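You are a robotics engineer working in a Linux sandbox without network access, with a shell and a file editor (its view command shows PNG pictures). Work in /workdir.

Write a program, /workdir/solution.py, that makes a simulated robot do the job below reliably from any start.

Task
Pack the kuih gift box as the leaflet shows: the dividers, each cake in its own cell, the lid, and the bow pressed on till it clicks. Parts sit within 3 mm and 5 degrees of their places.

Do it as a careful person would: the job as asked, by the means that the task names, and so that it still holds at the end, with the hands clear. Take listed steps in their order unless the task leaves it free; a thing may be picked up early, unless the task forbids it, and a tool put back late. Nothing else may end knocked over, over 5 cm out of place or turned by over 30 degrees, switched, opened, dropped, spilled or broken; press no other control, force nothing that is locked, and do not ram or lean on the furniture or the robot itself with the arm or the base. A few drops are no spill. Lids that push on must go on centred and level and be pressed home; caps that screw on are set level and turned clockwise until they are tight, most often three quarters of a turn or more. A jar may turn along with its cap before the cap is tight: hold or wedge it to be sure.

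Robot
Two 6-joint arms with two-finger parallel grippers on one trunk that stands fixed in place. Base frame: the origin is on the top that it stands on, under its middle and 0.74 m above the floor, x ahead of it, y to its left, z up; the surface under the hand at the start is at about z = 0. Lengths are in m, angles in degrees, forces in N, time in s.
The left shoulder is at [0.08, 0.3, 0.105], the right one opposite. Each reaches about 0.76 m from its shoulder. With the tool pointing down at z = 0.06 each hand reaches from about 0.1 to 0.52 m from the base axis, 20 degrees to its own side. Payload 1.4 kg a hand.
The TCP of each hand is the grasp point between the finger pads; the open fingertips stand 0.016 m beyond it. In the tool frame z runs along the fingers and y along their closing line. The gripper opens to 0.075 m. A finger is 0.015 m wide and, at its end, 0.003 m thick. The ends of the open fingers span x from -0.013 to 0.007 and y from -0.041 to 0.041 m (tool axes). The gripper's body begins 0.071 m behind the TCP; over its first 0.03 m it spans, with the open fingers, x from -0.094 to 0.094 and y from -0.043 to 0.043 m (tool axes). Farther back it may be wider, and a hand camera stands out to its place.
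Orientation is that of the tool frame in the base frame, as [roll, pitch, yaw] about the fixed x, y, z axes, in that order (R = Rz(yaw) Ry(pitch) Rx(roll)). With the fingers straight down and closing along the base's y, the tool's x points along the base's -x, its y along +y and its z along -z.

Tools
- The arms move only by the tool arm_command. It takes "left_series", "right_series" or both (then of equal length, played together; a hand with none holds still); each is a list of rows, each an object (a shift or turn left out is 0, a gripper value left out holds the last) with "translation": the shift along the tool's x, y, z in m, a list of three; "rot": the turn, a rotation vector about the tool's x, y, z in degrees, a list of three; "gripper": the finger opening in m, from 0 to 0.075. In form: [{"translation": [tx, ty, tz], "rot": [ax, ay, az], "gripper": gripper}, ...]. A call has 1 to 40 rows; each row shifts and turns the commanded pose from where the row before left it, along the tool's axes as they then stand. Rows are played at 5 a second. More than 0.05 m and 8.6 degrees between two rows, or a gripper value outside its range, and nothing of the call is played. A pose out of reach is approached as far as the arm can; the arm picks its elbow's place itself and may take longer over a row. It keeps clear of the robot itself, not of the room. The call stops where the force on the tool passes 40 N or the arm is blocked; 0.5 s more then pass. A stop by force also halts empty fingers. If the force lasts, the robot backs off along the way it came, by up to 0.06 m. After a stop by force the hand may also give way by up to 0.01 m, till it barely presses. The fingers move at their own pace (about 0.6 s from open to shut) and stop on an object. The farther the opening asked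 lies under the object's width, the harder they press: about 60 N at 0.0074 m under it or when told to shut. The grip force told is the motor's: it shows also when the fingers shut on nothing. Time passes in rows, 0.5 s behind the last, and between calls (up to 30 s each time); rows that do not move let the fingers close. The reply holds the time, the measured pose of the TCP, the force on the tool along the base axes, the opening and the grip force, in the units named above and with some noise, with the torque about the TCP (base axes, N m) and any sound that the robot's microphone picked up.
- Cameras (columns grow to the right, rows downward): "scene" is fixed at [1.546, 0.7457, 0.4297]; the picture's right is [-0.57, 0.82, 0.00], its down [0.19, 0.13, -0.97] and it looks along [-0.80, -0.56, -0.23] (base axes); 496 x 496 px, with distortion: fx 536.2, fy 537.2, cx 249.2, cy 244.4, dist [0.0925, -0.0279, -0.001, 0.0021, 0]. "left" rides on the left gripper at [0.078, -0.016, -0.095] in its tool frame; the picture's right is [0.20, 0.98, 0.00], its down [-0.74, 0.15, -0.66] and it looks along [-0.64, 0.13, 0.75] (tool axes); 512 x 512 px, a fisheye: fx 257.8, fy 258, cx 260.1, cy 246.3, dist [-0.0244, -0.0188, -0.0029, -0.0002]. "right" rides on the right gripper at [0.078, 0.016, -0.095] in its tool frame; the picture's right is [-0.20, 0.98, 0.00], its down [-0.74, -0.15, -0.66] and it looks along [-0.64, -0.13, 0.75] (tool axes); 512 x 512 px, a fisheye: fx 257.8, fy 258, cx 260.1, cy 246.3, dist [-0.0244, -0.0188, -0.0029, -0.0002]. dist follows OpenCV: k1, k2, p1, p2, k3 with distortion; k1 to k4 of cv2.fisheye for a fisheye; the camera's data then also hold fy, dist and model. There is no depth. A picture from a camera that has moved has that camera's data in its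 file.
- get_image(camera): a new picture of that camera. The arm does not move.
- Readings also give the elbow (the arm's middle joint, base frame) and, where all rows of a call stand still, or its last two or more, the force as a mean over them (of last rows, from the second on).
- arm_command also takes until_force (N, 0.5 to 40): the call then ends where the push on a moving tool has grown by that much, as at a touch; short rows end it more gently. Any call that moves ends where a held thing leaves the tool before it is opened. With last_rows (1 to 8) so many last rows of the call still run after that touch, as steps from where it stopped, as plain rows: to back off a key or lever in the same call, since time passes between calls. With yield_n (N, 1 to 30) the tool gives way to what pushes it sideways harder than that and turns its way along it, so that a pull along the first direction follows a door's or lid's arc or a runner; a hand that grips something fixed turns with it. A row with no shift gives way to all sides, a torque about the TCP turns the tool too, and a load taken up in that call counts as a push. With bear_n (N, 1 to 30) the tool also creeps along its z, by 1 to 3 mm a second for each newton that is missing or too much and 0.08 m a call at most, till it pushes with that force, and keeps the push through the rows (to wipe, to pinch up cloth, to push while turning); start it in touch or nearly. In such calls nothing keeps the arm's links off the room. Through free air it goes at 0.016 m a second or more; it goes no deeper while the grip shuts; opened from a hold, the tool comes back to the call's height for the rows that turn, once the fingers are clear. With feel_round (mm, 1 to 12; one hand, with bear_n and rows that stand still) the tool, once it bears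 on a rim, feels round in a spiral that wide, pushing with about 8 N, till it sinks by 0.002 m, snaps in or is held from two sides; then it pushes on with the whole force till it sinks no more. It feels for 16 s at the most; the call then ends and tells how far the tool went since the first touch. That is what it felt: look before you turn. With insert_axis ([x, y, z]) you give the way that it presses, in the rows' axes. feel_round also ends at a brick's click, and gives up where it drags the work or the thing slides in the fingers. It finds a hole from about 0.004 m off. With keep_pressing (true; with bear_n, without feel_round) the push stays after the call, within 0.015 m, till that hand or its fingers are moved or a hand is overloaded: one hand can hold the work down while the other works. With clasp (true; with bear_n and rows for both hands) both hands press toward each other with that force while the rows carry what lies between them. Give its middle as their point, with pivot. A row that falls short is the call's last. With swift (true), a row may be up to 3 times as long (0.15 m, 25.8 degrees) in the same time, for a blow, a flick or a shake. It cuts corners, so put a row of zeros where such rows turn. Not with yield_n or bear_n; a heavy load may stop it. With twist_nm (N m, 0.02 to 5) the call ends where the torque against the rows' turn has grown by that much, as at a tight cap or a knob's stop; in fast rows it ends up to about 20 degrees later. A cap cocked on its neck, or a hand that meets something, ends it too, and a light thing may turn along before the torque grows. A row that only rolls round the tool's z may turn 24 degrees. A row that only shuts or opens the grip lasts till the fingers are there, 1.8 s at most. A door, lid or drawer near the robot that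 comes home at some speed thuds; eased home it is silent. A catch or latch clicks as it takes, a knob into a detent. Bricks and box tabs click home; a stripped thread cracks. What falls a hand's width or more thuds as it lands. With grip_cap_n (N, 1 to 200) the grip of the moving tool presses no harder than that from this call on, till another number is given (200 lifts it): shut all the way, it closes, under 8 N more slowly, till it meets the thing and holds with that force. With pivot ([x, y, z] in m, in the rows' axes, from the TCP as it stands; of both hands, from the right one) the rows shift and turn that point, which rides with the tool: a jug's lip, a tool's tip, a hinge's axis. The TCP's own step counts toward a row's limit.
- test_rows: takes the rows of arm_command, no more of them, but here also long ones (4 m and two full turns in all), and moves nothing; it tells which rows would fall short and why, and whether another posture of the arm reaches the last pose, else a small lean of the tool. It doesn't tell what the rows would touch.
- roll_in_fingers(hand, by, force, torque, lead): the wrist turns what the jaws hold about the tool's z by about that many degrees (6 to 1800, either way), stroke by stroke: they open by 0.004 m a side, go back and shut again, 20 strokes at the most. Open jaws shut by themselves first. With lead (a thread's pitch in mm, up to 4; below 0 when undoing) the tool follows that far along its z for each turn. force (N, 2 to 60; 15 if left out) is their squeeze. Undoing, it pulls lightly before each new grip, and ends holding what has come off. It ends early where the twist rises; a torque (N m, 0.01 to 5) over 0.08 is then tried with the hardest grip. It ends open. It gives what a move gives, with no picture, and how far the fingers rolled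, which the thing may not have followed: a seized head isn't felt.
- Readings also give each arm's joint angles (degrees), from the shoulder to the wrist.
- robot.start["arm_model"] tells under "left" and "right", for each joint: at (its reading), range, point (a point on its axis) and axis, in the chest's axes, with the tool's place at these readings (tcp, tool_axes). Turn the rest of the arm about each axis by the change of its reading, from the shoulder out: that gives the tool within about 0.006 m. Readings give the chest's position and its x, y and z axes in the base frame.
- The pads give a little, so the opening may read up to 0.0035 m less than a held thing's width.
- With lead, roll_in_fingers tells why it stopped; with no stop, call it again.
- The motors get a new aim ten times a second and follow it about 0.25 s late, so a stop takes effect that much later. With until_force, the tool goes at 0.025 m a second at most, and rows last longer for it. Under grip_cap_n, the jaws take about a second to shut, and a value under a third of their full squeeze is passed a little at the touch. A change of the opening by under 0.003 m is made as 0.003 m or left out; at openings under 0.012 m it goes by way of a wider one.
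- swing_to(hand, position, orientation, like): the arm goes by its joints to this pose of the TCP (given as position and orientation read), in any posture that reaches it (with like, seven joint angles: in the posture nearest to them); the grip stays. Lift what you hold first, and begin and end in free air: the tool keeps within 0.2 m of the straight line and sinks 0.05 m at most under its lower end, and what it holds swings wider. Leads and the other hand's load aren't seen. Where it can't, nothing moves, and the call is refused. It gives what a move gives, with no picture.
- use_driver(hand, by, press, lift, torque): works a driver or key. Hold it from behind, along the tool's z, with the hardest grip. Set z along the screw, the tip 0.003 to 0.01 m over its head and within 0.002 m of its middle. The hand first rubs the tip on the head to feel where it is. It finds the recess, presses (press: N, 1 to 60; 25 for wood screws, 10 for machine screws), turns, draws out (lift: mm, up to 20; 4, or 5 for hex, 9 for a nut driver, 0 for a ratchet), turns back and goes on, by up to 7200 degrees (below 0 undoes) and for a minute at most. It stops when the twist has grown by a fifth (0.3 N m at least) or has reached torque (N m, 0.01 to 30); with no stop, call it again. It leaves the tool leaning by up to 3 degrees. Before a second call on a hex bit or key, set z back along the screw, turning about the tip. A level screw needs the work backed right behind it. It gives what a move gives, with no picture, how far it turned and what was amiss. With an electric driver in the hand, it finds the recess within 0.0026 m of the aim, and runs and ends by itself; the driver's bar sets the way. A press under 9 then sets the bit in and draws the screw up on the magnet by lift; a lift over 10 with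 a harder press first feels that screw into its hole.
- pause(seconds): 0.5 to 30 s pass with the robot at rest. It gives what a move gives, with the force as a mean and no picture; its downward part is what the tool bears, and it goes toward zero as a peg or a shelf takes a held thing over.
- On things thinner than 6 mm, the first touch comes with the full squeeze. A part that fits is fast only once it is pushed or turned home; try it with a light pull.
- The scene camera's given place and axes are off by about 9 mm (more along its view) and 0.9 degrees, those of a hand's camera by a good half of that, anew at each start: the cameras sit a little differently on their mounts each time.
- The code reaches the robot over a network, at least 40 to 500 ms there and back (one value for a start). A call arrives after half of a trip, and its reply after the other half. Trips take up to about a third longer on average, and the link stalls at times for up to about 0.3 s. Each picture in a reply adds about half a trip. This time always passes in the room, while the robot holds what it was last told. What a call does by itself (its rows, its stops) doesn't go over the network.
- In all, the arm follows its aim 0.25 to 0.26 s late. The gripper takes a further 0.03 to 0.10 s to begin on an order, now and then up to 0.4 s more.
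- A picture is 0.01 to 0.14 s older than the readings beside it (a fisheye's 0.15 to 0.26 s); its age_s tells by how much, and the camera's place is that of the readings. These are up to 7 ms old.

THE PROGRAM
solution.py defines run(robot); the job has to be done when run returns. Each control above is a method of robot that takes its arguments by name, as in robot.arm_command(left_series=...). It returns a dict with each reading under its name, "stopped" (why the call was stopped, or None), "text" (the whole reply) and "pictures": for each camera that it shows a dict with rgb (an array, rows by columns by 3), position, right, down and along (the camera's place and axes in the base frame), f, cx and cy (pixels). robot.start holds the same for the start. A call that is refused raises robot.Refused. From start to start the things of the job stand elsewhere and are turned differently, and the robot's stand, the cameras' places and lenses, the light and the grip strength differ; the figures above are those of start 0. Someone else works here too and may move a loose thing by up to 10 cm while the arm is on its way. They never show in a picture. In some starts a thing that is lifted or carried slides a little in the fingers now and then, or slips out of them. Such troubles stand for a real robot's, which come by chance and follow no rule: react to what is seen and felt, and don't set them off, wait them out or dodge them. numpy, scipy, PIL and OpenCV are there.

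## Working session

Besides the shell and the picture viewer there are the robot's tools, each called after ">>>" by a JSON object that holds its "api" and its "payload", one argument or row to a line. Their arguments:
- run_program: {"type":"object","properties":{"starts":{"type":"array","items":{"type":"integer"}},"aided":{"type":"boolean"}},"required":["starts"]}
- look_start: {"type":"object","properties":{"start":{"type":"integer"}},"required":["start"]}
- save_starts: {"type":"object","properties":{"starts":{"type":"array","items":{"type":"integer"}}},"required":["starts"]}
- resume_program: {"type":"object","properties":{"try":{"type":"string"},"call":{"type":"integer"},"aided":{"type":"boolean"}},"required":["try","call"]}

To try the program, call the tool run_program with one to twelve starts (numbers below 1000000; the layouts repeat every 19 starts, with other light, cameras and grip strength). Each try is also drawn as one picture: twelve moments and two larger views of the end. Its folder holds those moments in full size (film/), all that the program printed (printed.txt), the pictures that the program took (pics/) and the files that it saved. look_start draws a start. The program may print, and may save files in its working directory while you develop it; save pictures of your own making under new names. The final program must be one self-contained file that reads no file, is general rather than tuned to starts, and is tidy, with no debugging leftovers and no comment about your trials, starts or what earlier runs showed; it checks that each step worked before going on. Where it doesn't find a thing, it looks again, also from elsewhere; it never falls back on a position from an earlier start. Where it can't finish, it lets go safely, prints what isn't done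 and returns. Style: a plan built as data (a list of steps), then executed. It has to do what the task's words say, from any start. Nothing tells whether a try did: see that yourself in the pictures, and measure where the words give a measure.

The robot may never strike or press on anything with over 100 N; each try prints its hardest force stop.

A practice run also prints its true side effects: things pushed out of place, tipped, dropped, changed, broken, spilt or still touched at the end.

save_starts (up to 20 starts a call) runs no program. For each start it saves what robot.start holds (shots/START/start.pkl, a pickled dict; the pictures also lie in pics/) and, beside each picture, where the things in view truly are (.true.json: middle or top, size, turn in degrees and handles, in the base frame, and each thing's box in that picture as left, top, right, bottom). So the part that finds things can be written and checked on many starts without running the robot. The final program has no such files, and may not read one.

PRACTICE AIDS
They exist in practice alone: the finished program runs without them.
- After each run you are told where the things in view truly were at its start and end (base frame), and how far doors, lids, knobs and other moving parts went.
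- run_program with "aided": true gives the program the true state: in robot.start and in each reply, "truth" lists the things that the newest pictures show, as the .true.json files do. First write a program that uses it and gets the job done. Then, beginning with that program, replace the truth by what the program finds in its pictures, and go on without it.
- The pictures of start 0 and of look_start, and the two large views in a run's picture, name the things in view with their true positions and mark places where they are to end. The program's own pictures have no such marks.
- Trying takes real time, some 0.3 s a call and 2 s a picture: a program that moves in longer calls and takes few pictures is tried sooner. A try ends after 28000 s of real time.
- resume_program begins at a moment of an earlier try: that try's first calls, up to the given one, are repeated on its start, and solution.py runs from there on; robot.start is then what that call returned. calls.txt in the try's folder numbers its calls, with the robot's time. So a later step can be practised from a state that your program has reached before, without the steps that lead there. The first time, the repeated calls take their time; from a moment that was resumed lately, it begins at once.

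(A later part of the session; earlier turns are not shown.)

View /workdir/dev/v.png

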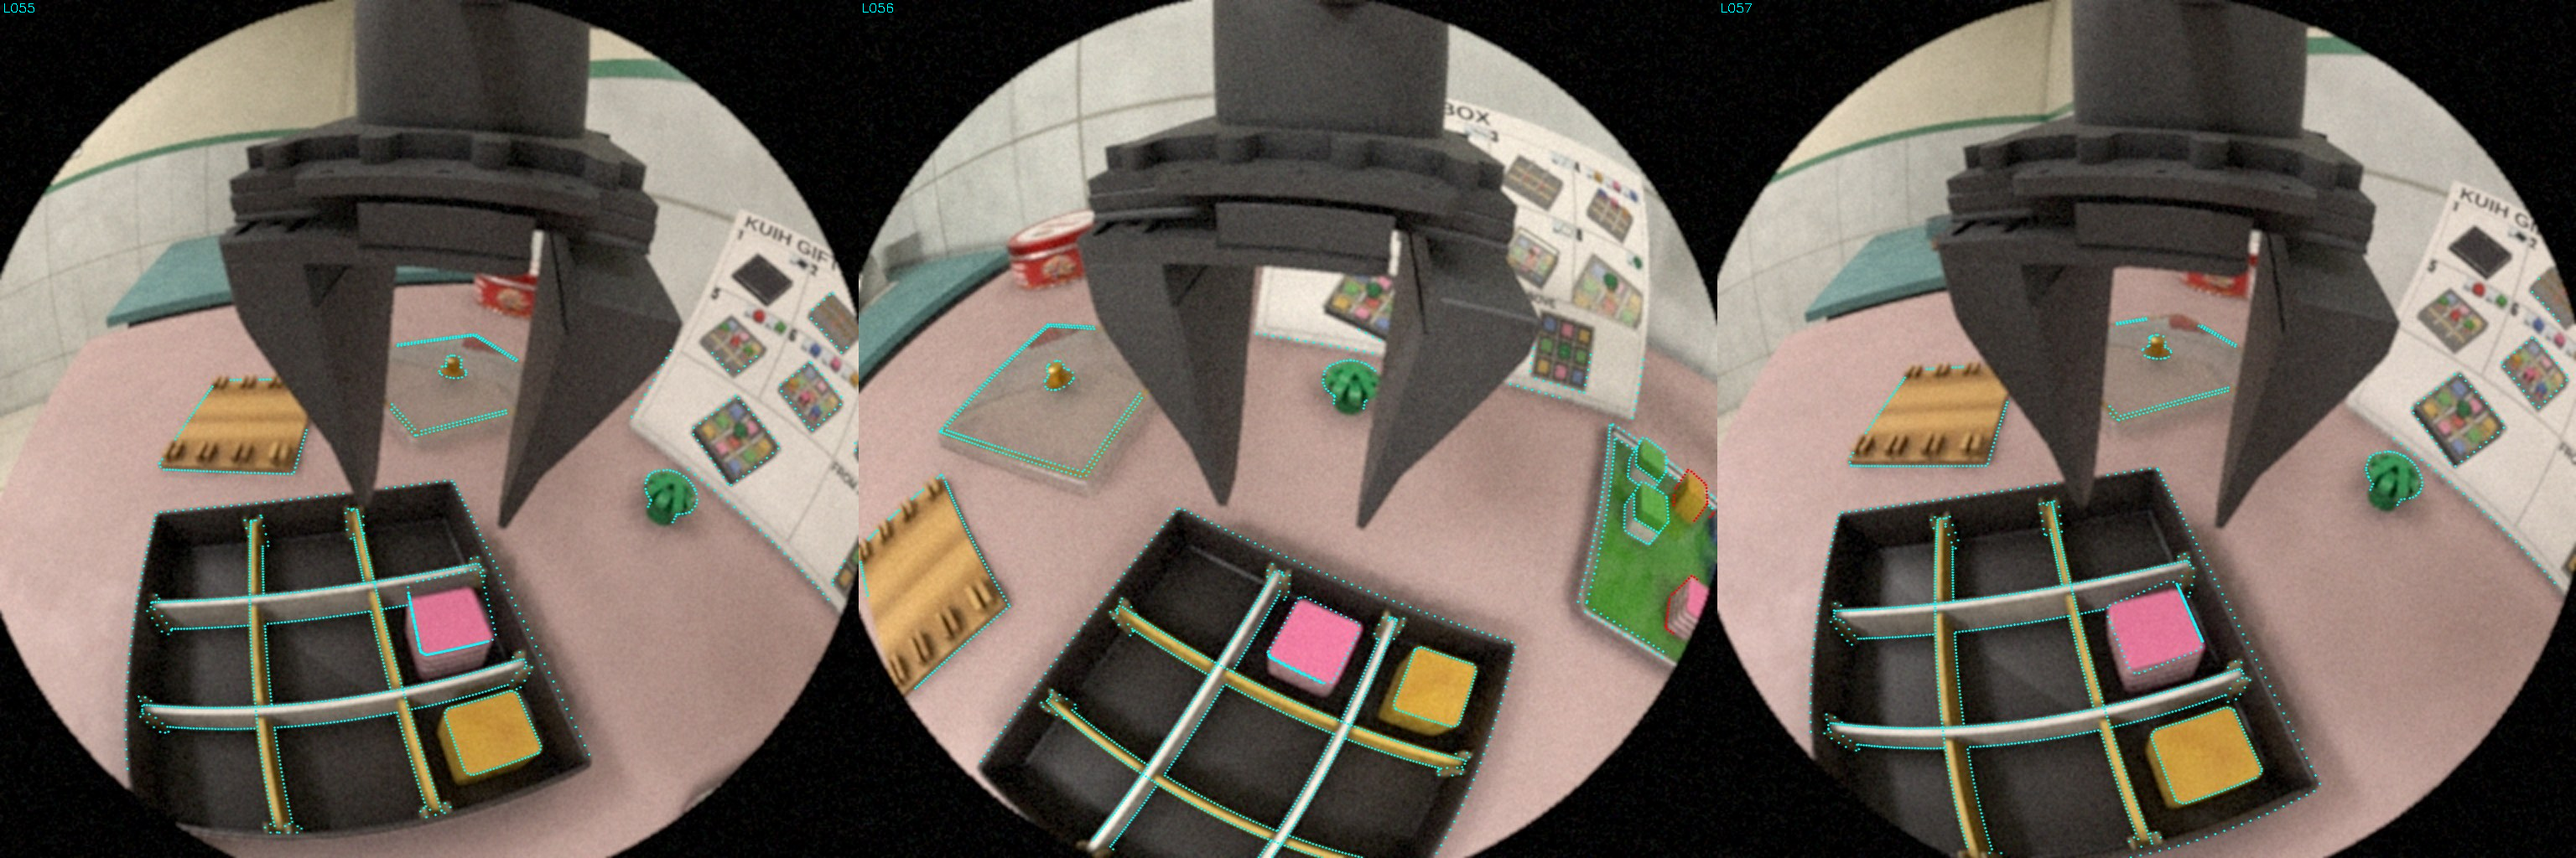

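```bash
cd /workdir/dev; cat src/b_things.py; cat fall5.py; cat harness.py
```

```text
# Colours as they look where the table has the first of them.
COLOUR = dict(table=(185, 150, 140), far=(170, 168, 152), hand=(55, 52, 50), card=(50, 47, 44), floor=(58, 55, 52),
              rib=(140, 122, 75), wood=(100, 70, 36), lemon=(165, 122, 38), white=(175, 168, 152),
              gold=(175, 130, 45), steel=(130, 122, 115), leaf=(58, 98, 35), pink=(205, 100, 135),
              yellow=(160, 115, 30), blue=(78, 98, 158), green=(74, 135, 48), red=(160, 40, 28),
              rice=(125, 122, 102), shade=(60, 55, 45), ribbon=(32, 100, 55), paper=(205, 203, 190), print=(95, 92, 82),
              crust=(165, 115, 32), crumb=(165, 128, 32))
STUFF = list(COLOUR)

PITCH = 61 * MM            # from cell to cell of the box
FLOOR = 6 * MM             # top of the box's floor
RIM = 38 * MM
LENGTH = 179 * MM          # of a divider
HEIGHT = 22 * MM
LID_SEAT = 26 * MM         # the lid's lower edge when it is on
LID_TOP = 16 * MM
STUD_FOOT = 17.6 * MM      # where the bow rests, over the lid's lower edge


def box_shape():
    wall = [(x, side * y, z) for side in (1, -1) for z in (3, 37.5) for x, y in ((90, 90), (92.6, 91), (91.8, 91.8))]
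    ribs = [('rib', [(x, slot + side * y, z) for x in (85.2, 90)
                     for y, z in ((2.1, 6), (5, 6), (2.1, 24.8), (4.4, 29.8), (5, 29.8))])
            for slot in (-30.5, 30.5) for side in (1, -1)]
    return Shape([('floor', brick((-90, 90), (-90, 90), (0, 6)), False)] + fourfold([('card', wall)] + ribs))


def divider_shape(stuff):
    return Shape([(stuff, [(side * x, y, z) for side in (1, -1) for y in (-1.5, 1.5)
                           for x, z in ((87, 0), (89.5, 2.3), (89.5, 20.5), (88, 22))])])


SLOTS = [(tint + ' divider', shift(0, y * MM, 6 * MM))
         for tint, y in (('yellow', -48), ('yellow', -16), ('white', 16), ('white', 48))]


def rack_shape():
    blocks = [('wood', brick((x - 10, x + 10), (y - 6.8, y + 6.8), (6, 13)), False)
              for x in (-62, 62) for y in (-48, -16, 16, 48)]
    return Shape([('wood', brick((-75.5, 75.5), (-59.5, 59.5), (0, 6)))] + blocks)


def cake_shape(*layers):
    return Shape([(stuff, slab(16, 2.1, zs)) for stuff, zs in layers])


def on_leaflet(u, v, out=0):
    """The point u mm from the leaflet's left edge and v mm up from its foot; x points out of its face."""
    return out - .485 * v, u - 214, .875 * v


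STEP_PICTURES = [[(u + 102.5 * (k % 4), v - 88 * (k // 4)) for u, v in ((46, 249), (98, 237), (77, 191), (24, 207))]
                 for k in range(7)]
PICTURES = STEP_PICTURES + [[(90, 87), (158, 72), (133, 12), (66, 32)], [(283, 12), (352, 12), (352, 81), (283, 81)]]


def leaflet_shape():
    board = [on_leaflet(*corner) for corner in brick((0, 428), (0, 303), (-3, 0))]
    return Shape([('paper', board)] + [('print', [on_leaflet(u, v, out) for u, v in picture for out in (0, .3)])
                                       for picture in PICTURES])


# A finger from its tip back: tool z, x of its back edge, and y of its inner and outer faces (mm).
FINGER = [(14, -1, .2, 2.7), (8, -10, .2, 3.8), (0, -17, .2, 5.3), (-9, -25.6, .8, 6.7), (-16, -31.7, 1.2, 8.7),
          (-28, -43, 2, 13.8), (-40, -52, 2.5, 18.7), (-49, -58, 2.5, 22.5), (-72, -75, 2.5, 24)]
FRONT = 7                  # tool x of the fingers' front faces (mm)


@functools.lru_cache(64)
def hand_shape(opening):
    """The gripper at an opening given in mm."""
    fingers = [('hand', [(x, side * (opening / 2 + y), z) for z, back, inner, outer in FINGER[i:i + 2]
                         for x, y in ((FRONT, 0), (FRONT, outer), (back, inner), (back, inner + 1))], i < 7)
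               for side in (1, -1) for i in range(len(FINGER) - 1)]
    return Shape(fingers + [('hand', brick((-90, 8), (-70, 70), (-112, -64)), False),
                            ('hand', brick((-70, -7), (-32, 32), (-220, -112)), False)])


@functools.lru_cache(64)
def hand_balls(opening, camera_y):
    """Balls (x, y, z, radius) that fill the gripper and its camera at an opening given in mm."""
    table, balls = np.array(FINGER, float)[::-1], []
    for z in (13, 8, 2, -5, -13, -23, -36, -52):
        back, outer = (np.interp(z, table[:, 0], table[:, column]) for column in (1, 3))
        for x, r in ((FRONT - outer / 2, outer / 2), ((FRONT + back) / 2, outer / 3), (back + 2, 2)):
            balls += [(x, side * (opening / 2 + r), z, r) for side in (1, -1)]
    balls += [(x, y, -88, 24) for x in (-68, -44, -20) for y in (-35, 0, 35)]
    balls += [(-44, 0, -125, 36), (-44, 0, -166, 42), (-80, 0, -166, 32)]
    balls += [(78, camera_y, -95, 16), (88, camera_y, -107, 16)]
    balls += [(52, camera_y, -112, 11), (26, camera_y / 2, -122, 11), (4, 0, -128, 14)]
    return np.array(balls) * MM


SHAPES = {
    'box': box_shape(),
    'yellow divider': divider_shape('lemon'),
    'white divider': divider_shape('white'),
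    'rack': rack_shape(),
    'leaflet': leaflet_shape(),
    'tray': Shape([('leaf', brick((-102, 102), (-102, 102), (0, 3.3)))] + fourfold(
        [('steel', [(x, side * (x - 2), z) for side in (1, -1)
                    for x, z in ((102, 0), (102, 4), (109, 11), (112, 10))])])),
    'pink cake': cake_shape(('pink', (0, 28))),
    'yellow cake': cake_shape(('yellow', (0, 28))),
    'blue cake': cake_shape(('blue', (0, 10)), ('rice', (10, 16)), ('blue', (16, 28))),
    'green cake': cake_shape(('rice', (0, 15.3)), ('green', (15.3, 28))),
    'red cake': Shape([('red', lathe([(15.9, 0), (17.5, 8), (16.7, 15), (13.4, 21), (5, 26)]))]),
    'lid': Shape(fourfold([('gold', [(x, side * x, z) for x in (87.6, 91.6) for side in (1, -1) for z in (16, 16.3)])])
                 + [('gold', lathe([(14.2, 16), (14.2, 17.6)])),
                    ('gold', lathe([(7.8, 17.6), (7.8, 31.3), (6.8, 32.3)]))]),
    'bow': Shape([('ribbon', lathe([(12.3, 0), (12.3, 17.2)])),
                  ('ribbon', lathe([(18, 17.2), (22.7, 22), (22.6, 27), (17, 32), (8, 36.8)]))]),
    'tin': Shape([('red', lathe([(94, 0), (97, 60), (97, 77), (92, 81)], 24)),
                  ('white', lathe([(75, 81), (75, 81.3)], 24))]),
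}

# The turn after which a thing looks the same again, where that is not a quarter turn.
PERIODS = {'yellow divider': 180, 'white divider': 180, 'rack': 180, 'leaflet': 360, 'red cake': 15, 'bow': 15,
           'tin': 15}

# In its cell a cake's sides are in the shade, and its top is what shows.
TOPS = {tint + ' cake': Shape([(tint, slab(16, 2.1, (27.5, 28))), ('shade', slab(16, 2.1, (0, 27.5)), False)])
        for tint in ('pink', 'yellow', 'blue', 'green')}

# What tells how a cake lies that may have fallen over.
TUMBLED = SHAPES | {
    'pink cake': cake_shape(*[('rice' if k % 2 else 'pink', (k * 28 / 9, (k + 1) * 28 / 9)) for k in range(9)]),
    'yellow cake': cake_shape(('crumb', (0, 27.5)), ('crust', (27.5, 28))),
    'red cake': Shape(SHAPES['red cake'].solids + [('leaf', lathe([(17, -.3), (17, 1)]))]),
}

# What an arm has to keep clear of, where that is more than the eye makes out.
BULKS = {
    'lid': Shape([('gold', brick((-97, 97), (-97, 97), (0, 16))), ('gold', lathe([(8, 16), (8, 32)], 8))]),
    'leaflet': Shape([('paper', [on_leaflet(u, v, 2) for u in (-4, 432) for v in (0, 307)]
                       + brick([-195], (-216, 216), [0])),
                      ('far', brick((-400, -245), (-1500, 1500), (0, 1500)))]),
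    'red cake': Shape([('red', lathe([(17.5, 0), (17.5, 26)], 8))]),
    'bow': Shape([('ribbon', lathe([(12.3, 0), (22.7, 20), (22.7, 30), (8, 37)], 8))]),
}
BULKS = SHAPES | BULKS
TRUNK = Shape([('hand', np.add(lathe([(50, 0), (50, 120)], 8), (30, 20, 0))),
               ('hand', np.add(lathe([(50, 120), (60, 900)], 8), (30, 20, 0)))]
              + [('hand', brick((0, 120), (y - 60, y + 60), (0, 90))) for y in (-300, 300)])


def square(half, z, count=4):
    """Points spread along the sides of a square."""
    side = [(half, y, z) for y in np.linspace(-half, half, 2 * count + 1)[1::2]]
    return np.concatenate([apply(about(2, k * np.pi / 2), side) for k in range(4)])


def ring(radius, z, count=12):
    return lathe([(radius, z)], count)


def cake_look(tint):
    return 0, [(tint, True, ring(7, 22, 6)), (tint, False, ring(36, 14))]


def divider_look(tint):
    along = np.linspace(-70, 70, 8)
    return 180, [(tint, True, [(0, 0, 14)]), (tint, True, brick(along, [0], [14])),
                 (tint, False, brick(along, (-25, 25), [14])), (tint, False, brick((-115, 115), [0], [14]))]


def laden_box_look(load):
    tops = [(kind.split()[0], True, ring(7, 26, 6) + pose[:3, 3] / MM) for kind, pose in load if 'cake' in kind]
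    return 360 if tops else 90, [('table', False, ring(80, 20)), ('dark', True, square(85, 30, 3)),
                                 ('dark', False, square(125, 10)), *tops]


# How each kind is first spotted: the turn after which it repeats (0: no turn is tried), and rows of
# (tint, whether these points have it, points in mm). The first row holds for any turn.
LOOKS = {
    'box': (0, [('dark', True, ring(75, 25)), ('dark', False, ring(145, 19, 24))]),
    'tray': (90, [('green', True, ring(40, 4) + ring(90, 4)), ('green', True, square(90, 4, 6)),
                  ('green', False, square(125, 8, 6))]),
    'full rack': (360, [('yellow', True, ring(30, 10)),
                        ('yellow', True, brick((-50, -25, 0, 25, 50), (-48, -16), [20])),
                        ('pale', True, brick((-70, -35, 0, 35, 70), (16, 48), [22])),
                        ('table', True, brick((-115, 115), (-48, 0, 48), [10]) + brick((-50, 0, 50), (-90, 90), [8]))]),
    'rack': (360, [('yellow', True, ring(30, 6)), ('yellow', True, brick((-65, -25, 25, 65), (-50, 50), [6])),
                   ('table', True, brick((-105, 105), (-48, 0, 48), [0]) + brick((-50, 0, 50), (-88, 88), [0]))]),
    'lid': (90, [('yellow', True, ring(3, 24, 4)), ('gilt', True, square(91, 16, 8)), ('gilt', False, square(55, 16))]),
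    'leaflet': (360, [('paper', True, [(-5, 0, 25)]), ('table', True, [(25, y, 0) for y in range(-200, 201, 50)]),
                      ('paper', False, [on_leaflet(*np.mean(picture, 0)) for picture in PICTURES]),
                      ('paper', True, [on_leaflet(*np.mean(picture, 0) + (du, 0)) for picture in PICTURES
                                       for du in (-50, 50)])]),
    'bow': (0, [('ribbon', True, ring(10, 25, 6)), ('ribbon', False, ring(42, 20))]),
    'tin': (0, [('red', True, ring(86, 81, 24)), ('pale', True, ring(63, 81)), ('red', False, ring(160, 50, 24))]),
    'green cake': (0, [('green', True, ring(7, 28, 6)), ('pale', True, brick([17], (-8, 0, 8), (5, 9, 13))),
                       ('bright', True, ring(7, 28, 6))]),
    **{tint + ' cake': cake_look(tint) for tint in ('pink', 'yellow', 'blue', 'red')},
    'yellow divider': divider_look('yellow'),
    'white divider': divider_look('pale'),
}
# The tint of each stuff, and the share of its pixels that usually shows it.
TINT_OF = dict(card=('dark', .7), lemon=('yellow', .9), white=('pale', .55), gold=('gilt', .55), leaf=('green', .7),
               pink=('pink', .55), yellow=('yellow', .95), blue=('blue', .9), green=('green', .9), rice=('pale', .7),
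               red=('red', .85), ribbon=('ribbon', .8), paper=('pale', .95), wood=('yellow', .9),
               crust=('crust', .8), crumb=('crumb', .8))


def tints_of(shape):
    return {tint for stuff, (tint, _) in TINT_OF.items() if STUFF.index(stuff) in shape.stuff}
"""fall5.py RUN:look,look,look ... : multi-view estimate of a fallen cake from recorded pictures."""
from harness import *
CFG.update(out='/tmp/rp',draw=False)
recs={}
for arg in sys.argv[1:]:
    run,looks=arg.split(':');run='/workdir/runs/090_start'+run
    if run not in recs:recs={run:Replay(run+'/rec.pkl')}
    R=recs[run];pics=[r for n,kw,r in R.log if n=='get_image' and r.get('pictures') and kw['camera']!='scene'];calls_=[(kw['camera'],r) for n,kw,r in R.log if n=='get_image']
    good=[c for i,c in enumerate(calls_) if c[0]!='scene' and not(i+1<len(calls_) and calls_[i+1][0]=='scene')]
    W=load(run+'/ck_fail.pkl',R);cake=next(t for t in W.things if t.tumbled);cake.tumble();out=[];t0=time.time()
    cake.put(None,shift(.02,.02,.03)@flat(*cake.pose[:2,3],0),ROUGH)
    for k in map(int,looks.split(',')):
        side,reply=good[k-1]
        for a in W.arms:
            if a.side+'_position' in reply:a.moved(a.chain.joints(a.told(reply)));a.opening=reply[a.side+'_width']
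        arm=W.arms[side=='right'];R.get_image=lambda camera:reply
        if side+'_position' not in reply:
            p=reply['pictures'][side];cam=frame(p['position'],np.array([p['right'],p['down'],p['along']]).T);arm.moved(arm.chain.joints(cam@inv(arm.camera.first[1])))
        r=W.look(arm,cake);T=cake.pose@shift(z=.014)
        out.append('%s t%.0f z%s m%.2f'%(T[:3,3]*1e3,np.arccos(min(T[2,2],1))/DEG,np.round(T[:2,2],1),cake.merit)+('' if r else ' MISS'))
    print(arg,'%.0fs'%(time.time()-t0),' | '.join(out).replace('  ',' '),flush=True)
"""dev: runs a function on a Packer with logging, drawn pictures, checkpoints and a recording."""
import sys,os,time,traceback,pickle,copy;sys.path.insert(0,'/workdir/dev')
import sol,dbg,cv2,numpy as np
from sol import *
from rec import Recorder,Replay
np.set_printoptions(precision=1,suppress=True,linewidth=200)
U=spread(1,1,1,1,1,1)
AGE=sol.PICTURE_AGE;sol.PICTURE_AGE=0
PARTS=DIVIDERS+CAKES+[LID,BOW]
LOG=[];CFG=dict(out='.',draw=True,base=0)
def log(*a):LOG.append(' '.join(str(x) for x in a))
def say(*a):log(*a);print(*a)
def calls(R):return CFG['base']+(len(R.log) if isinstance(R,Recorder) else R.n)
def patch(cls,name):
    def deco(f):
        old=getattr(cls,name);old=getattr(old,'orig',old)
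        def new(s,*a,**k):return f(old,s,*a,**k)
        new.orig=old;setattr(cls,name,new)
    return deco
@patch(World,'look')
def _(f,W,arm,*wanted):
    r=f(W,arm,*wanted)
    log('look',W.looks,arm.side,dbg.tracks(W,wanted) if wanted else '','MISSED '+','.join(dbg.short(t) for t in W.things if t.missed) if any(t.missed for t in W.things) else '', 'inhand %s'%(untwist(arm.held.local)/U) if arm.held else '')
    if CFG.get('poses'):LOG[-1]+=' | '+' '.join('%s %s t%.0f y%.0f m%.2f'%(dbg.short(t),(t.pose@shift(z=.014))[:3,3]*1e3,np.arccos(min(t.pose[2,2],1))/DEG,yaw_of(t.pose)/DEG,t.merit) for t in (wanted or [])[:1])
    elif any(t.tumbled for t in wanted):LOG[-1]+=' | '+' '.join('%s t%.0f y%.0f m%.2f'%((t.pose@shift(z=.014))[:3,3]*1e3,np.arccos(min(t.pose[2,2],1))/DEG,yaw_of(t.pose)/DEG,t.merit) for t in wanted[:1])
    if CFG['draw']:cv2.imwrite(f"{CFG['out']}/L{W.looks:03d}.jpg",dbg.draw(W,arm,sol),[1,88])
    return r
@patch(World,'forget')
def _(f,W):
    if W.looks:say('RESURVEY',[round(np.mean(a.merits or [0]),2) for a in W.arms],*[a.flange.errors[3:6]/DEG for a in W.arms])
    f(W)
@patch(World,'judge')
def _(f,W,arm,node,*a):
    m=f(W,arm,node,*a);node.latest=dbg.Brief(m);return m
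@patch(Arm,'send')
def _(f,a,poses,grip=None,**kw):
    try:r=f(a,poses,grip,**kw);return r
    except Exception as e:r=repr(e);raise
    finally:
        if 'r' in locals():
            e=a.told(a.reply)
            ex=[x for x in a.reply['text'].split('\n') if not x.startswith(('left','right','time','chest'))]
            log(' ',calls(a.robot),'t%.0f'%a.reply['time'],a.side[0],len(poses),'p',a.pose[:3,3]*1e3,'lag',(poses[-1]-e)[:3,3]*1e3,'F',a.force,'w%.1f g%.1f'%(a.opening*1e3,a.reply[a.side+'_grip_force']),r or '',' '.join(ex)[:200])
@patch(Arm,'follow')
def _(f,a,path,stride,**kw):
    r=f(a,path,stride,**kw);g=a.chain.tool(np.array(path[-1]));e=a.chain.tool(a.q)
    LOG[-1]+=' miss %s %.1f'%((e-g)[:3,3]*1e3,sol.apart(e,g)[1]/DEG);return r
@patch(Setback,'__init__')
def _(f,e,*a):
    f(e,*a);log('SETBACK',a[0])
class P(pickle.Pickler):
    def persistent_id(s,o):
        if isinstance(o,(Recorder,Replay)):return 'robot'
        if isinstance(o,(View,Match)):return 'none'
        if isinstance(o,Shape):return 'none'
        if isinstance(o,Part):return PARTS.index(o) if o in PARTS else None
        if isinstance(o,dict) and 'pictures' in o:return 'reply'
def ck(W,name):
    log('CK',name,calls(W.robot))
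    with open(f"{CFG['out']}/ck_{name}.pkl",'wb') as f:P(f).dump((calls(W.robot),W))
def load(path,R):
    class Un(pickle.Unpickler):
        def persistent_load(s,i):return PARTS[i] if isinstance(i,int) else dict(robot=R,none=None,reply=R.start)[i]
    CFG['base'],W=Un(open(path,'rb')).load()
    for t in W.things:t.shape,t.bulk,t.family=(TOPS if t.parent is W.box and t.kind in TOPS else SHAPES)[t.kind],BULKS[t.kind],t.kind.split()[-1]
    W.setbacks=0
    if isinstance(W.belief.members,list):W.belief.members=dict.fromkeys(W.belief.members)
    for a in W.arms:a.merits=getattr(a,'merits',[])
    for t in W.things:t.home=getattr(t,'home',None);t.taken_at=getattr(t,'taken_at',t.home);t.seen=t.seen or -2;t.taken_from=getattr(t,'taken_from',None);t.tumbled=getattr(t,'tumbled',False);t.shape=TUMBLED[t.kind] if t.tumbled else t.shape
    for t in W.things:t.sights={};t.facing=getattr(t,'facing',np.zeros(2));t.period=PERIODS.get(t.kind,90)*DEG
    for a in W.arms:a.shunned=getattr(a,'shunned',[])
    return W
def main(robot,job,out='.',resume=None):
    CFG.update(out=out,base=0);LOG.clear();sol.PICTURE_AGE=0 if isinstance(robot,Replay) else AGE
    R=robot if isinstance(robot,Replay) else Recorder(robot);W=load('/workdir/runs/'+resume,R) if resume else Packer(R);t0=time.time()
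    try:job(W)
    except Replay.End as e:print('replay ends at',e)
    except Exception:
        print(traceback.format_exc()[-(60 if 'too many' in traceback.format_exc()[-40:] else 500):])
    if R is not robot and 'truth' in robot.start and len(W.packed)>9:
        import score
        try:say(score.score(robot.get_image(camera='scene')['truth']))
        except Exception as e:print('no score',repr(e))
    print('real %.0fs cpu %.0fs looks %d calls %d'%(time.time()-t0,time.process_time(),W.looks,calls(R)))
    open(out+'/log.txt','w').write('\n'.join(LOG)+'\n')
    if R is not robot:R.save();ck(W,'end')
    return W
def err(W,way):return untwist(inv(W.box.pose@way.place)@way.thing.pose)/U
@patch(Packer,'way')
def _(f,W,step,things=None):
    w=f(W,step,things)
    if things is None:log('WAY',step.kind,w and '%s %.1f tilt %.0f at %s'%(w.arm.side,w.cost,np.arccos(-w.grasp[2,2])/DEG,w.grasp[:3,3]*1e3))
    return w
@patch(Packer,'sits')
def _(f,W,step,*a):
    t=W.packed.get(step)
    if t is None or t.parent is not W.box:return f(W,step,*a)
    last=[t.pose];put=t.put
    t.put=lambda *x:(last.append(t.pose),put(*x))
    try:r=f(W,step,*a)
    finally:del t.put
    T=inv(W.seat(t,step.place))@(last[-1] if len(last)>1 else t.pose)
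    log('SITS',step.kind,r,T[:3,3]*1e3,'%.1f %.1f'%(np.arccos(min(T[2,2],1))/DEG,wrap(yaw_of(T),np.pi/2)/DEG));return r
@patch(Packer,'stand')
def _(f,W,steps,*a):
    t=time.process_time();r=f(W,steps,*a)
    log('STAND',len(steps),r and '%s %s %.0f -> %s %.0f rel %.0f'%(r[0].arm.side,r[0].path[0,:2,3]*1e3,yaw_of(r[0].path[0])/DEG,r[0].path[-1,:2,3]*1e3,yaw_of(r[0].path[-1])/DEG,r[1]/DEG),'%.0fs'%(time.process_time()-t));return r
def told(h):return h and '%s %s turn %.0f tilt %.0f at %s by %s'%(dbg.short(h.thing),h.arm.side,yaw_of(inv(h.path[0])@h.path[-1])/DEG,np.arccos(-h.poses[0,2,2])/DEG,h.grasp[:2,3]*1e3,(h.path[-1]-h.path[0])[:2,3]*1e3)
@patch(Packer,'lid_haul')
def _(f,W,*but):
    h=f(W,*but);log('HAUL',len(but),'lack %.0f'%(1e3*W.lid_lack(W.lid.pose)),told(h));return h
@patch(Packer,'tugs')
def _(f,W,*but):
    hs=f(W,*but);log('TUGS',len(but),np.array([1e3*W.too_far(d.pose) for d in W.contents(W.rack)]),' | '.join(told(h) for h in hs));return hs
def steps(W,ks):
    for k in ks:ck(W,k);log('STEP',PLAN[k].title);W.persist(PLAN[k].job,*PLAN[k].details)
```

```bash
cd /workdir/dev; cat fall2.py; echo ------; cat rl.py; echo ------; cat rec.py; echo -----; grep -l "DROP" ../runs/*/printed.txt | xargs grep -h -c DROP | paste -sd+ | bc; grep -l "LEFT\|left the tool" ../runs/0[789]*/log.txt | wc -l; du -sh ../runs
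```

```text
from fall import *
k,n=map(int,sys.argv[1].split('/'));CFG.update(out='/tmp/rp',draw=False)
for i,(name,W,arm,thing,reply,tr) in enumerate(cases()):
    if i//2%n!=k or len(sys.argv)>2 and name[:5] not in sys.argv[2:]:continue
    W.robot.get_image=lambda camera:reply
    thing.tumble();thing.put(None,shift(.02,.02,.03)@thing.pose,ROUGH)
    t0=time.time();r=W.look(arm,thing);T=thing.pose@shift(z=thing.shape.middle[2])
    e=(T[:3,3]-tr[0])*1e3;t=np.arccos(min(T[2,2],1))/DEG
    try:
        a,g,goal=W.righting(thing);how='%s pick %.0f put %.0f -> %.0f at %s'%(a.side,np.arccos(-(thing.pose@g)[2,2])/DEG,np.arccos(-goal[2,2])/DEG,np.arccos((goal@inv(g))[2,2])/DEG,goal[:3,3]*1e3)
    except Setback as x:how=x
    print(name,thing.kind,tr[2],'%.0fs'%(time.time()-t0),r,'%.2f err %s tilt %.0f'%(thing.merit,e,t),'' if norm(e-[2,3,0])<6 and abs(t-tr[2])<10 else 'BAD',how,flush=True)
------
"""rl.py RUN k look0 look1: replays a try from checkpoint k with the current code, as far as the calls agree."""
from harness import *
import os,re
run,k,a,b=sys.argv[1],sys.argv[2],int(sys.argv[3]),int(sys.argv[4])
R=Replay(f'/workdir/runs/{run}/rec.pkl');W=load(f'/workdir/runs/{run}/ck_{k}.pkl',R)
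m=re.search(r"resume='(.*?)'",open(f'/workdir/runs/{run}/solution.py').read())
first=int(re.search(r'CK \w+ (\d+)',open(f'/workdir/runs/{run}/log.txt').read()).group(1)) if m else 0
R.n=CFG['base']-first;CFG.update(base=first,out='/tmp/rp');os.makedirs('/tmp/rp',exist_ok=True)
CFG['poses']=True
old=World.look
def look(W,arm,*w):
    r=old(W,arm,*w)
    if W.looks>=b:raise Replay.End()
    return r
World.look=look
try:steps(W,range(int(k),len(PLAN)))
except (Replay.End,Setback) as e:print('end',e)
for l in LOG:
    if not l.startswith(' ') and not(l.startswith('look') and int(l.split()[1])<a):print(l[:200])
------
"""dev only: records every reply, so that a try can be replayed offline."""
import pickle,time,traceback,numpy as np,cv2
class Recorder:
    def __init__(s,robot):s.robot=robot;s.start=robot.start;s.Refused=robot.Refused;s.log=[];s.truth={}
    def __getattr__(s,name):
        def call(**kw):
            r=getattr(s.robot,name)(**kw);s.log.append((name,kw,r));return r
        return call
    def save(s):pickle.dump((s.start,s.log),open('rec.pkl','wb'))
class Replay:
    class Refused(Exception):pass
    class End(BaseException):pass
    def __init__(s,path):s.start,s.log=pickle.load(open(path,'rb'));s.n=0
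    def __getattr__(s,name):
        def call(**kw):
            if s.n>=len(s.log) or s.log[s.n][0]!=name:raise Replay.End(s.n)
            s.n+=1;return s.log[s.n-1][2]
        return call
-----
20
17G	../runsbash: bc: command not found
```

```bash
cd /workdir/dev; cat src/c_seeing.py
```

```text
# ---------------------------------------------------------------- pictures

PALETTE = np.array(list(COLOUR.values()), float)
LUMA = np.array([.3, .59, .11])
SCATTER = .3 ** 2 * PALETTE[:, :, None] * PALETTE[:, None] + 9 ** 2 * np.eye(3)


def contrasts():
    """For each pair of stuffs, the mix of red, green and blue that steps by one between them in any shade."""
    step = PALETTE[:, None] - PALETTE
    mix = np.linalg.solve(SCATTER[:, None] + SCATTER, step[..., None])[..., 0]
    power = (mix * step).sum(-1, keepdims=True)
    mix, plainness = mix / np.maximum(power, 1.5), np.clip(power[..., 0] / 8, .1, 1) * (power[..., 0] > .2)
    for lit, behind in [(top, 'shade') for top in ('pink', 'yellow', 'blue', 'green')] + [('yellow', 'lemon')]:
        pair = STUFF.index(lit), STUFF.index(behind)
        mix[pair], plainness[pair] = 2 * LUMA / (PALETTE[pair[0]] @ LUMA), .6
    return mix, plainness


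CONTRAST, PLAINNESS = contrasts()
# From and to in degrees, and the least saturation.
HUES = dict(blue=(90, 165, .25), pink=(10, 65, .33), red=(-40, 10, .5), yellow=(-102, -45, .27),
            crust=(-78.5, -45, .27), crumb=(-102, -78.5, .27), green=(-142, -102, .3), ribbon=(-178, -138, .3))


class View:
    """A fisheye picture, balanced on the table's colour. Points are given in the camera's axes."""

    def __init__(self, picture, pose, balance):
        self.focus = np.array([picture['f'], picture['fy']])
        self.centre, self.bend = np.array([picture['cx'], picture['cy']]), np.r_[picture['dist'][::-1], 1]
        rgb = picture['rgb'].astype(np.float32)
        self.pixels = np.dstack(np.meshgrid(*map(np.arange, rgb.shape[1::-1])))
        self.lit = (norm(self.pixels - self.centre) < 262).astype(np.uint8)
        self.clear = self.lit.copy()
        self.balance = self.table_colour(rgb[::4, ::4], pose, balance)
        self.image = rgb * (PALETTE[0] / self.balance).astype(np.float32)

    def table_colour(self, rgb, pose, known):
        rays = self.rays(self.pixels[::4, ::4]) @ pose[:3, :3].T
        red, green, blue = np.moveaxis(rgb + 1, -1, 0)
        pink = ((rays[..., 2] < -pose[2, 3]) & (green > 50) & (red > 1.06 * green) & (red < 1.5 * green)
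                & (red * blue > 1.02 * green ** 2) & (blue < 1.15 * green))
        if pink.sum() < 100:
            return known
        return np.median(rgb[pink & (green >= np.median(green[pink]))], axis=0)

    def project(self, points):
        r = np.hypot(points[..., 0], points[..., 1]) + 1e-12
        angle = np.arctan2(r, points[..., 2])
        scale = angle * np.polyval(self.bend, np.minimum(angle, 1.3) ** 2) / r
        return points[..., :2] * scale[..., None] * self.focus + self.centre

    def rays(self, pixels):
        xy = (pixels - self.centre) / self.focus
        angle = r = norm(xy)[..., None] + 1e-12
        for _ in range(6):
            angle = r / np.polyval(self.bend, np.minimum(angle, 1.3) ** 2)
        return np.concatenate([xy * np.sin(angle) / r, np.cos(angle)], -1)

    @staticmethod
    def sample(image, pixels, how=cv2.INTER_LINEAR):
        count = pixels.size // 2
        spots = np.zeros((count // 512 + 1, 512, 2), np.float32)
        spots.reshape(-1, 2)[:count] = pixels.reshape(-1, 2)
        values = cv2.remap(image, spots, None, how).reshape((-1,) + image.shape[2:])
        return values[:count].reshape(pixels.shape[:-1] + image.shape[2:])

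    def sees(self, pixels):
        return self.sample(self.clear, pixels, cv2.INTER_NEAREST) > 0

    def cover(self, shape, pose, margin=3):
        """Marks the pixels as hidden that a shape stands in front of."""
        t = np.linspace(0, 1, 16)[:, None, None]
        for k in range(len(shape.stuff)):
            edges = shape.edges[shape.owners == k]
            points = apply(pose, (edges[:, 0] * (1 - t) + edges[:, 1] * t).reshape(-1, 3))
            points = points[points[:, 2] > .05 * norm(points)]
            if len(points):
                hull = cv2.convexHull(self.project(points).round().astype(np.int32))
                cv2.fillConvexPoly(self.clear, hull, 0)
                cv2.polylines(self.clear, [hull], True, 0, 2 * margin)

    def soft(self):
        return cv2.GaussianBlur(self.image, None, 1.5)

    def slopes(self):
        """By what part each colour changes from pixel to pixel, rightward and downward."""
        image = np.log(cv2.GaussianBlur(self.image, None, .8) + 20)
        return cv2.Sobel(image, -1, 1, 0) / 8, cv2.Sobel(image, -1, 0, 1) / 8

    def tints(self):
        """For each tint a picture that tells how much each pixel has it, from 0 to 1."""
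        image = cv2.GaussianBlur(self.image, None, .7)
        red, green, blue = np.moveaxis(np.log(image + 8), -1, 0)
        warm, cool, light = red - green - .08, blue - green + .06, image.mean(-1)
        hue, strength = np.arctan2(cool, warm) / DEG, np.hypot(warm, cool)
        tints = {name: (hue > low) & (hue < high) & (strength > least) for name, (low, high, least) in HUES.items()}
        tints.update(table=(warm > .065) & (warm < .32) & (abs(cool + .03) < .14) & (light > 60),
                     dark=(light < 70) & (strength < .35), pale=(warm < .07) & (strength < .38) & (light > 55),
                     bright=np.clip(image[..., 1] / cv2.blur(image[..., 1], (25, 25)) - .8, 0, .5) * 2,
                     gilt=np.clip((cv2.medianBlur(cool, 5) + cv2.blur(cool, (15, 15))) / 2 - cool - .02, 0, .08) / .08)
        tints['glare'] = (light > 165) & (strength < .33) & ((warm < .065) | (abs(cool + .03) > .07))
        tints['paper'] = tints['pale'] & (light > .7 * cv2.dilate(light, np.ones((31, 31))))
        return {name: cv2.GaussianBlur(tint.astype(np.float32), None, .8) for name, tint in tints.items()}

    def spot(self, look, camera, free, places, count):
        """The likeliest poses of a thing with this look at the given places, judged by the free pixels."""
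        period, rows = look
        free = free.astype(np.float32)

        def rate(poses, tint, wanted, points):
            pixels = self.project(apply(inv(camera) @ poses, np.array(points) * MM))
            seen, has = self.sample(free, pixels), self.sample(self.tints[tint], pixels)
            return ((seen * (has if wanted else 1 - has)).mean(-1) + .05) / (seen.mean(-1) + .25)

        poses = flat(*places.T, np.arctan2(*(camera[:2, 3] - places).T[::-1]))
        poses = poses[rate(poses, *rows[0]) > .45]
        if period == 360:
            poses = poses[np.argsort(norm(poses[:, :3, 3] - camera[:3, 3]))[:1500]]
        turns = about(2, np.arange(0, period or 1, 6) * DEG)
        scores = np.ones((len(turns), len(poses)))
        for done, row in enumerate(rows, 1):
            alive = np.nonzero(scores > .3 ** done * .5)
            scores[alive] *= rate(poses[alive[1]] @ turns[alive[0]], *row)
            scores[scores < .45 ** len(rows)] = 0
        found, apart = [], max(norm(np.array(rows[1][2])[:, :2]).mean() * MM / 2, .03)
        while len(found) < count and scores.size and scores.max() > 0:
            turn, place = np.unravel_index(scores.argmax(), scores.shape)
            found.append((poses[place] @ turns[turn], scores.max() ** (1 / len(rows))))
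            scores[:, norm(poses[:, :3, 3] - poses[place, :3, 3]) < apart] = 0
        return found

    def agreement(self, shape, pose, scene):
        """How many pixels of a shape should show, and the share of them that have its tints or are washed out."""
        corners = self.project(apply(pose, np.concatenate(shape.corners))).clip(0, 511)
        low, size = corners.min(0), np.ptp(corners, axis=0) + 1e-6
        pixels = low + size * np.random.default_rng(0).random((1200, 2))
        pixels = pixels[self.sees(pixels)]
        rays = self.rays(pixels)
        depth, stuff = first_hit([(shape, pose)], rays)
        shows = np.isfinite(depth)
        shows[shows] = depth[shows] < first_hit(scene, rays[shows])[0]
        has, count = 0., 0
        for name, (tint, usual) in TINT_OF.items():
            spots = pixels[shows & (stuff == STUFF.index(name))]
            if len(spots):
                tinted, washed = (self.sample(self.tints[which], spots) for which in (tint, 'glare'))
                has += np.maximum(tinted / usual, washed).sum()
                count += len(spots)
        return count * size.prod() / 1200, has / max(count, 1)


def first_hit(scene, rays):
    """Distance and stuff of what each camera ray meets first in a scene: a list of (shape, pose)."""
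    depth, stuff = np.full(len(rays), np.inf), np.full(len(rays), STUFF.index('far'))
    for shape, pose in scene:
        far, met = shape.hit(-pose[:3, 3] @ pose[:3, :3], rays @ pose[:3, :3])
        depth, stuff = np.minimum(depth, far), np.where(far < depth, met, stuff)
    return depth, stuff


class Outline:
    """Points along the visible outline of a shape, with the colour step to be expected across each."""

    def __init__(self, view, shape, pose, scene):
        eye = -pose[:3, 3] @ pose[:3, :3]
        facing = np.einsum('nkj,nj->nk', shape.edges[:, 2:], eye - shape.edges[:, 0])
        rim = (facing[:, 0] * facing[:, 1] < 0) & shape.traced[shape.owners]
        edges, owners = shape.edges[rim], shape.owners[rim]
        lengths = norm(view.project(apply(pose, edges[:, 1])) - view.project(apply(pose, edges[:, 0])))
        ends = np.cumsum(np.minimum(lengths, 300))
        gap = np.clip(ends[-1] / 400, 2, 5)
        steps = np.interp(np.arange(.5 * gap, ends[-1] + gap / 2, gap), np.r_[0, ends], np.arange(len(ends) + 1))
        index = np.minimum(steps.astype(int), len(ends) - 1)
        a, b, n1, n2 = np.moveaxis(edges[index], 1, 0)
        points = a + (b - a) * (steps - index)[:, None]
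        out = unit(np.cross(b - a, points - eye))
        out *= np.sign((out * (n1 + n2)).sum(1))[:, None]
        far = norm(points - eye)
        on, beside = apply(pose, points), apply(pose, points + out * far[:, None] * 1.5 / view.focus[0])
        depth, back = first_hit([(shape, pose), *scene], unit(np.r_[on, beside]))
        stuff, back = shape.stuff[owners[index]], back[len(on):]
        face = np.where(facing[rim][index, :1] > 0, n1, n2)
        mirrors = (stuff == STUFF.index('card')) & (face[:, 2] < .5) & ((face * (eye - points)).sum(1) < .6 * far)
        keep = (view.sees(view.project(on)) & (depth[:len(on)] > far - .8 * MM) & ~mirrors
                & (depth[len(on):] > far - 4 * MM) & (PLAINNESS[stuff, back] > 0))
        self.view, self.gap = view, gap
        self.points, self.along, self.out = points[keep], unit(b - a)[keep], out[keep]
        self.stuff, self.back = stuff[keep], back[keep]
        self.contrast = CONTRAST[self.stuff, self.back]

    def pixels(self, pose):
        """Where the points lie in the picture, and their outward normals there."""
        at, ahead, outside = (self.view.project(apply(pose, self.points + 1e-4 * step))
                              for step in (0, self.along, self.out))
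        normal = unit((ahead - at)[..., ::-1] * [1, -1])
        return at, normal * np.sign(((outside - at) * normal).sum(-1, keepdims=True))

    def score(self, poses, width, most=70):
        """How well the colours on both sides of the outline agree, for each of a stack of poses."""
        pick = slice(None, None, len(self.points) // most + 1)
        normal = self.pixels(poses[0])[1][pick]
        at = self.view.project(apply(poses, self.points[pick]))
        inside, outside = at - width * normal, at + width * normal
        step = self.view.sample(self.view.soft, inside) - self.view.sample(self.view.soft, outside)
        step = np.clip((step * self.contrast[pick]).sum(-1), -.3, .7) / .7
        return np.where(self.view.sees(inside) & self.view.sees(outside), step, .15).mean(-1)

    def crispness(self, pose):
        """The part of the outline along which there runs an edge, of whatever colours."""
        at, normal = self.pixels(pose)
        along, offsets = normal[:, None, ::-1] * [1, -1], np.arange(-4, 5) / 2
        line = at[:, None] + offsets[:, None] * normal[:, None]
        slopes = np.stack([sum(self.view.sample(image, line + k * along) for k in (-1.5, 0, 1.5)) / 3
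                           for image in self.view.slopes], -1)
        across, askew = (norm((slopes * way[:, :, None]).sum(-1)) for way in (normal[:, None], along))
        height = summit(across, offsets[1:-1], 1, (across > 1.5 * askew)[:, 1:-1])[1]
        return np.clip(height / .02 - 1, 0, 1).mean()

    def seek(self, pose, reach):
        """For each point the likeliest edge within reach pixels: (place, normal, trust).

        Colour tells which edge it is; brightness, which the camera keeps sharper, tells just where it lies.
        """
        at, normal = self.pixels(pose)
        offsets = np.arange(-2 * reach - 8, 2 * reach + 9) / 2
        line = at[:, None] + offsets[:, None] * normal[:, None]
        along = normal[:, None, ::-1] * [1, -1]
        colours = sum(self.view.sample(self.view.image, line + k * along) for k in (-1, 0, 1)) / 3
        colours[~self.view.sees(line)] = np.nan
        slopes = (colours[:, :-6] + 2 * colours[:, 1:-5] + colours[:, 2:-4]
                  - colours[:, 4:-2] - 2 * colours[:, 5:-1] - colours[:, 6:]) / 4
        offsets = offsets[4:-4]
        near = np.exp(-(offsets / reach) ** 2) * (abs(offsets) <= reach)
        rough, height = summit(np.einsum('nsc,nc->ns', slopes, self.contrast), offsets, .5, near)
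        step = (PALETTE[self.stuff] - PALETTE[self.back]) @ LUMA
        light = np.sign(step[:, None]) * (slopes @ LUMA)
        fine, sharp = summit(light, offsets, 60, np.exp(-((offsets - rough[:, None]) / 2) ** 2))
        offset = np.where((abs(step) > 40) & (sharp > 20) & (abs(fine - rough) < 2.8), fine, rough)
        return at + offset[:, None] * normal, normal, np.clip((height - .05) / .15, 0, 1)


def summit(curves, places, most, liking):
    """The place and the height of each curve's best peak; heights count up to a limit, and as they are liked."""
    before, middle, after = curves[:, :-2], curves[:, 1:-1], curves[:, 2:]
    peaks = np.where((middle >= before) & (middle > after) & (liking > 0), middle, 0)
    best = (np.clip(peaks, 0, most) * liking).argmax(1)
    a, b, c, peak = (np.nan_to_num(v[np.arange(len(best)), best]) for v in (before, middle, after, peaks))
    return places[best] + .5 * np.clip((a - c) / np.minimum(2 * (a - 2 * b + c), -1e-6), -.5, .5), peak


class Match:
    """A shape's pose in a view, found from a guess with this covariance (as a twist in the shape's axes).

    The fit begins at the start, a twist from the guess, or else where a search has ended.
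    offset is the twist from the guess, weight its information matrix, share the part of the outline that is seen
    in the expected colours, and crisp the part that is seen at all.
    """

    def __init__(self, view, shape, guess, doubt, scene, start=None):
        self.offset, self.weight = np.zeros(6) if start is None else start, np.zeros((6, 6))
        self.share = self.crisp = self.length = 0.
        trace = lambda: Outline(view, shape, guess @ twist(self.offset), scene)
        outline, prior = trace(), np.linalg.inv(doubt)
        if len(outline.points) < 12:
            return
        if start is None:
            self.search(outline, guess, doubt)
        for reach in (5, 4, 3, 2, 2):
            if reach in (5, 3):
                outline = trace()
            if len(outline.points) < 12:
                return
            edge, normal, trust = outline.seek(guess @ twist(self.offset), reach)
            poses = guess @ twist(self.offset + 1e-6 * np.eye(7, 6, -1))
            misses = ((view.project(apply(poses, outline.points)) - edge) * normal).sum(-1)
            miss, J, step = misses[0], (misses[1:] - misses[0]).T / 1e-6, np.zeros(6)
            for width in np.array([3, 2, 1.5, 1, 1, 1]) * max(reach / 4, .7):
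                w = trust / (1 + ((miss + J @ step) / width) ** 2) ** 2 * outline.gap / 10
                self.weight = J.T @ (J * w[:, None])
                step = -np.linalg.solve(self.weight + prior, J.T @ (w * miss) + prior @ self.offset)
            self.offset = self.offset + step
        self.share = np.average(trust * (abs(miss + J @ step) < 1.2), weights=PLAINNESS[outline.stuff, outline.back])
        self.crisp, self.length = outline.crispness(guess @ twist(self.offset)), len(miss) * outline.gap
        self.pull = prior @ self.offset + self.weight @ self.offset

    def search(self, outline, guess, doubt):
        """Narrows a wide guess down by drawing poses and keeping those that fit the picture best."""
        draws, prior, cloud = np.random.default_rng(0), np.linalg.inv(doubt), doubt
        for _ in range(5):
            offsets = self.offset + draws.normal(size=(500, 6)) @ np.linalg.cholesky(cloud).T * 1.3
            offsets[0] = self.offset
            poses = guess @ twist(offsets)
            scatter = norm(outline.view.project(apply(poses[:40], outline.points[::5])).std(0)).mean()
            if scatter < 1.8:
                return
            score = outline.score(poses, np.clip(scatter / 5, 1.5, 4))
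            best = offsets[np.argsort(.008 * (offsets @ prior * offsets).sum(1) - score)[:15]]
            self.offset = best[:3].mean(0) if scatter < 4 else best[0]
            cloud = .7 * np.cov(best.T) + .1 * cloud
```

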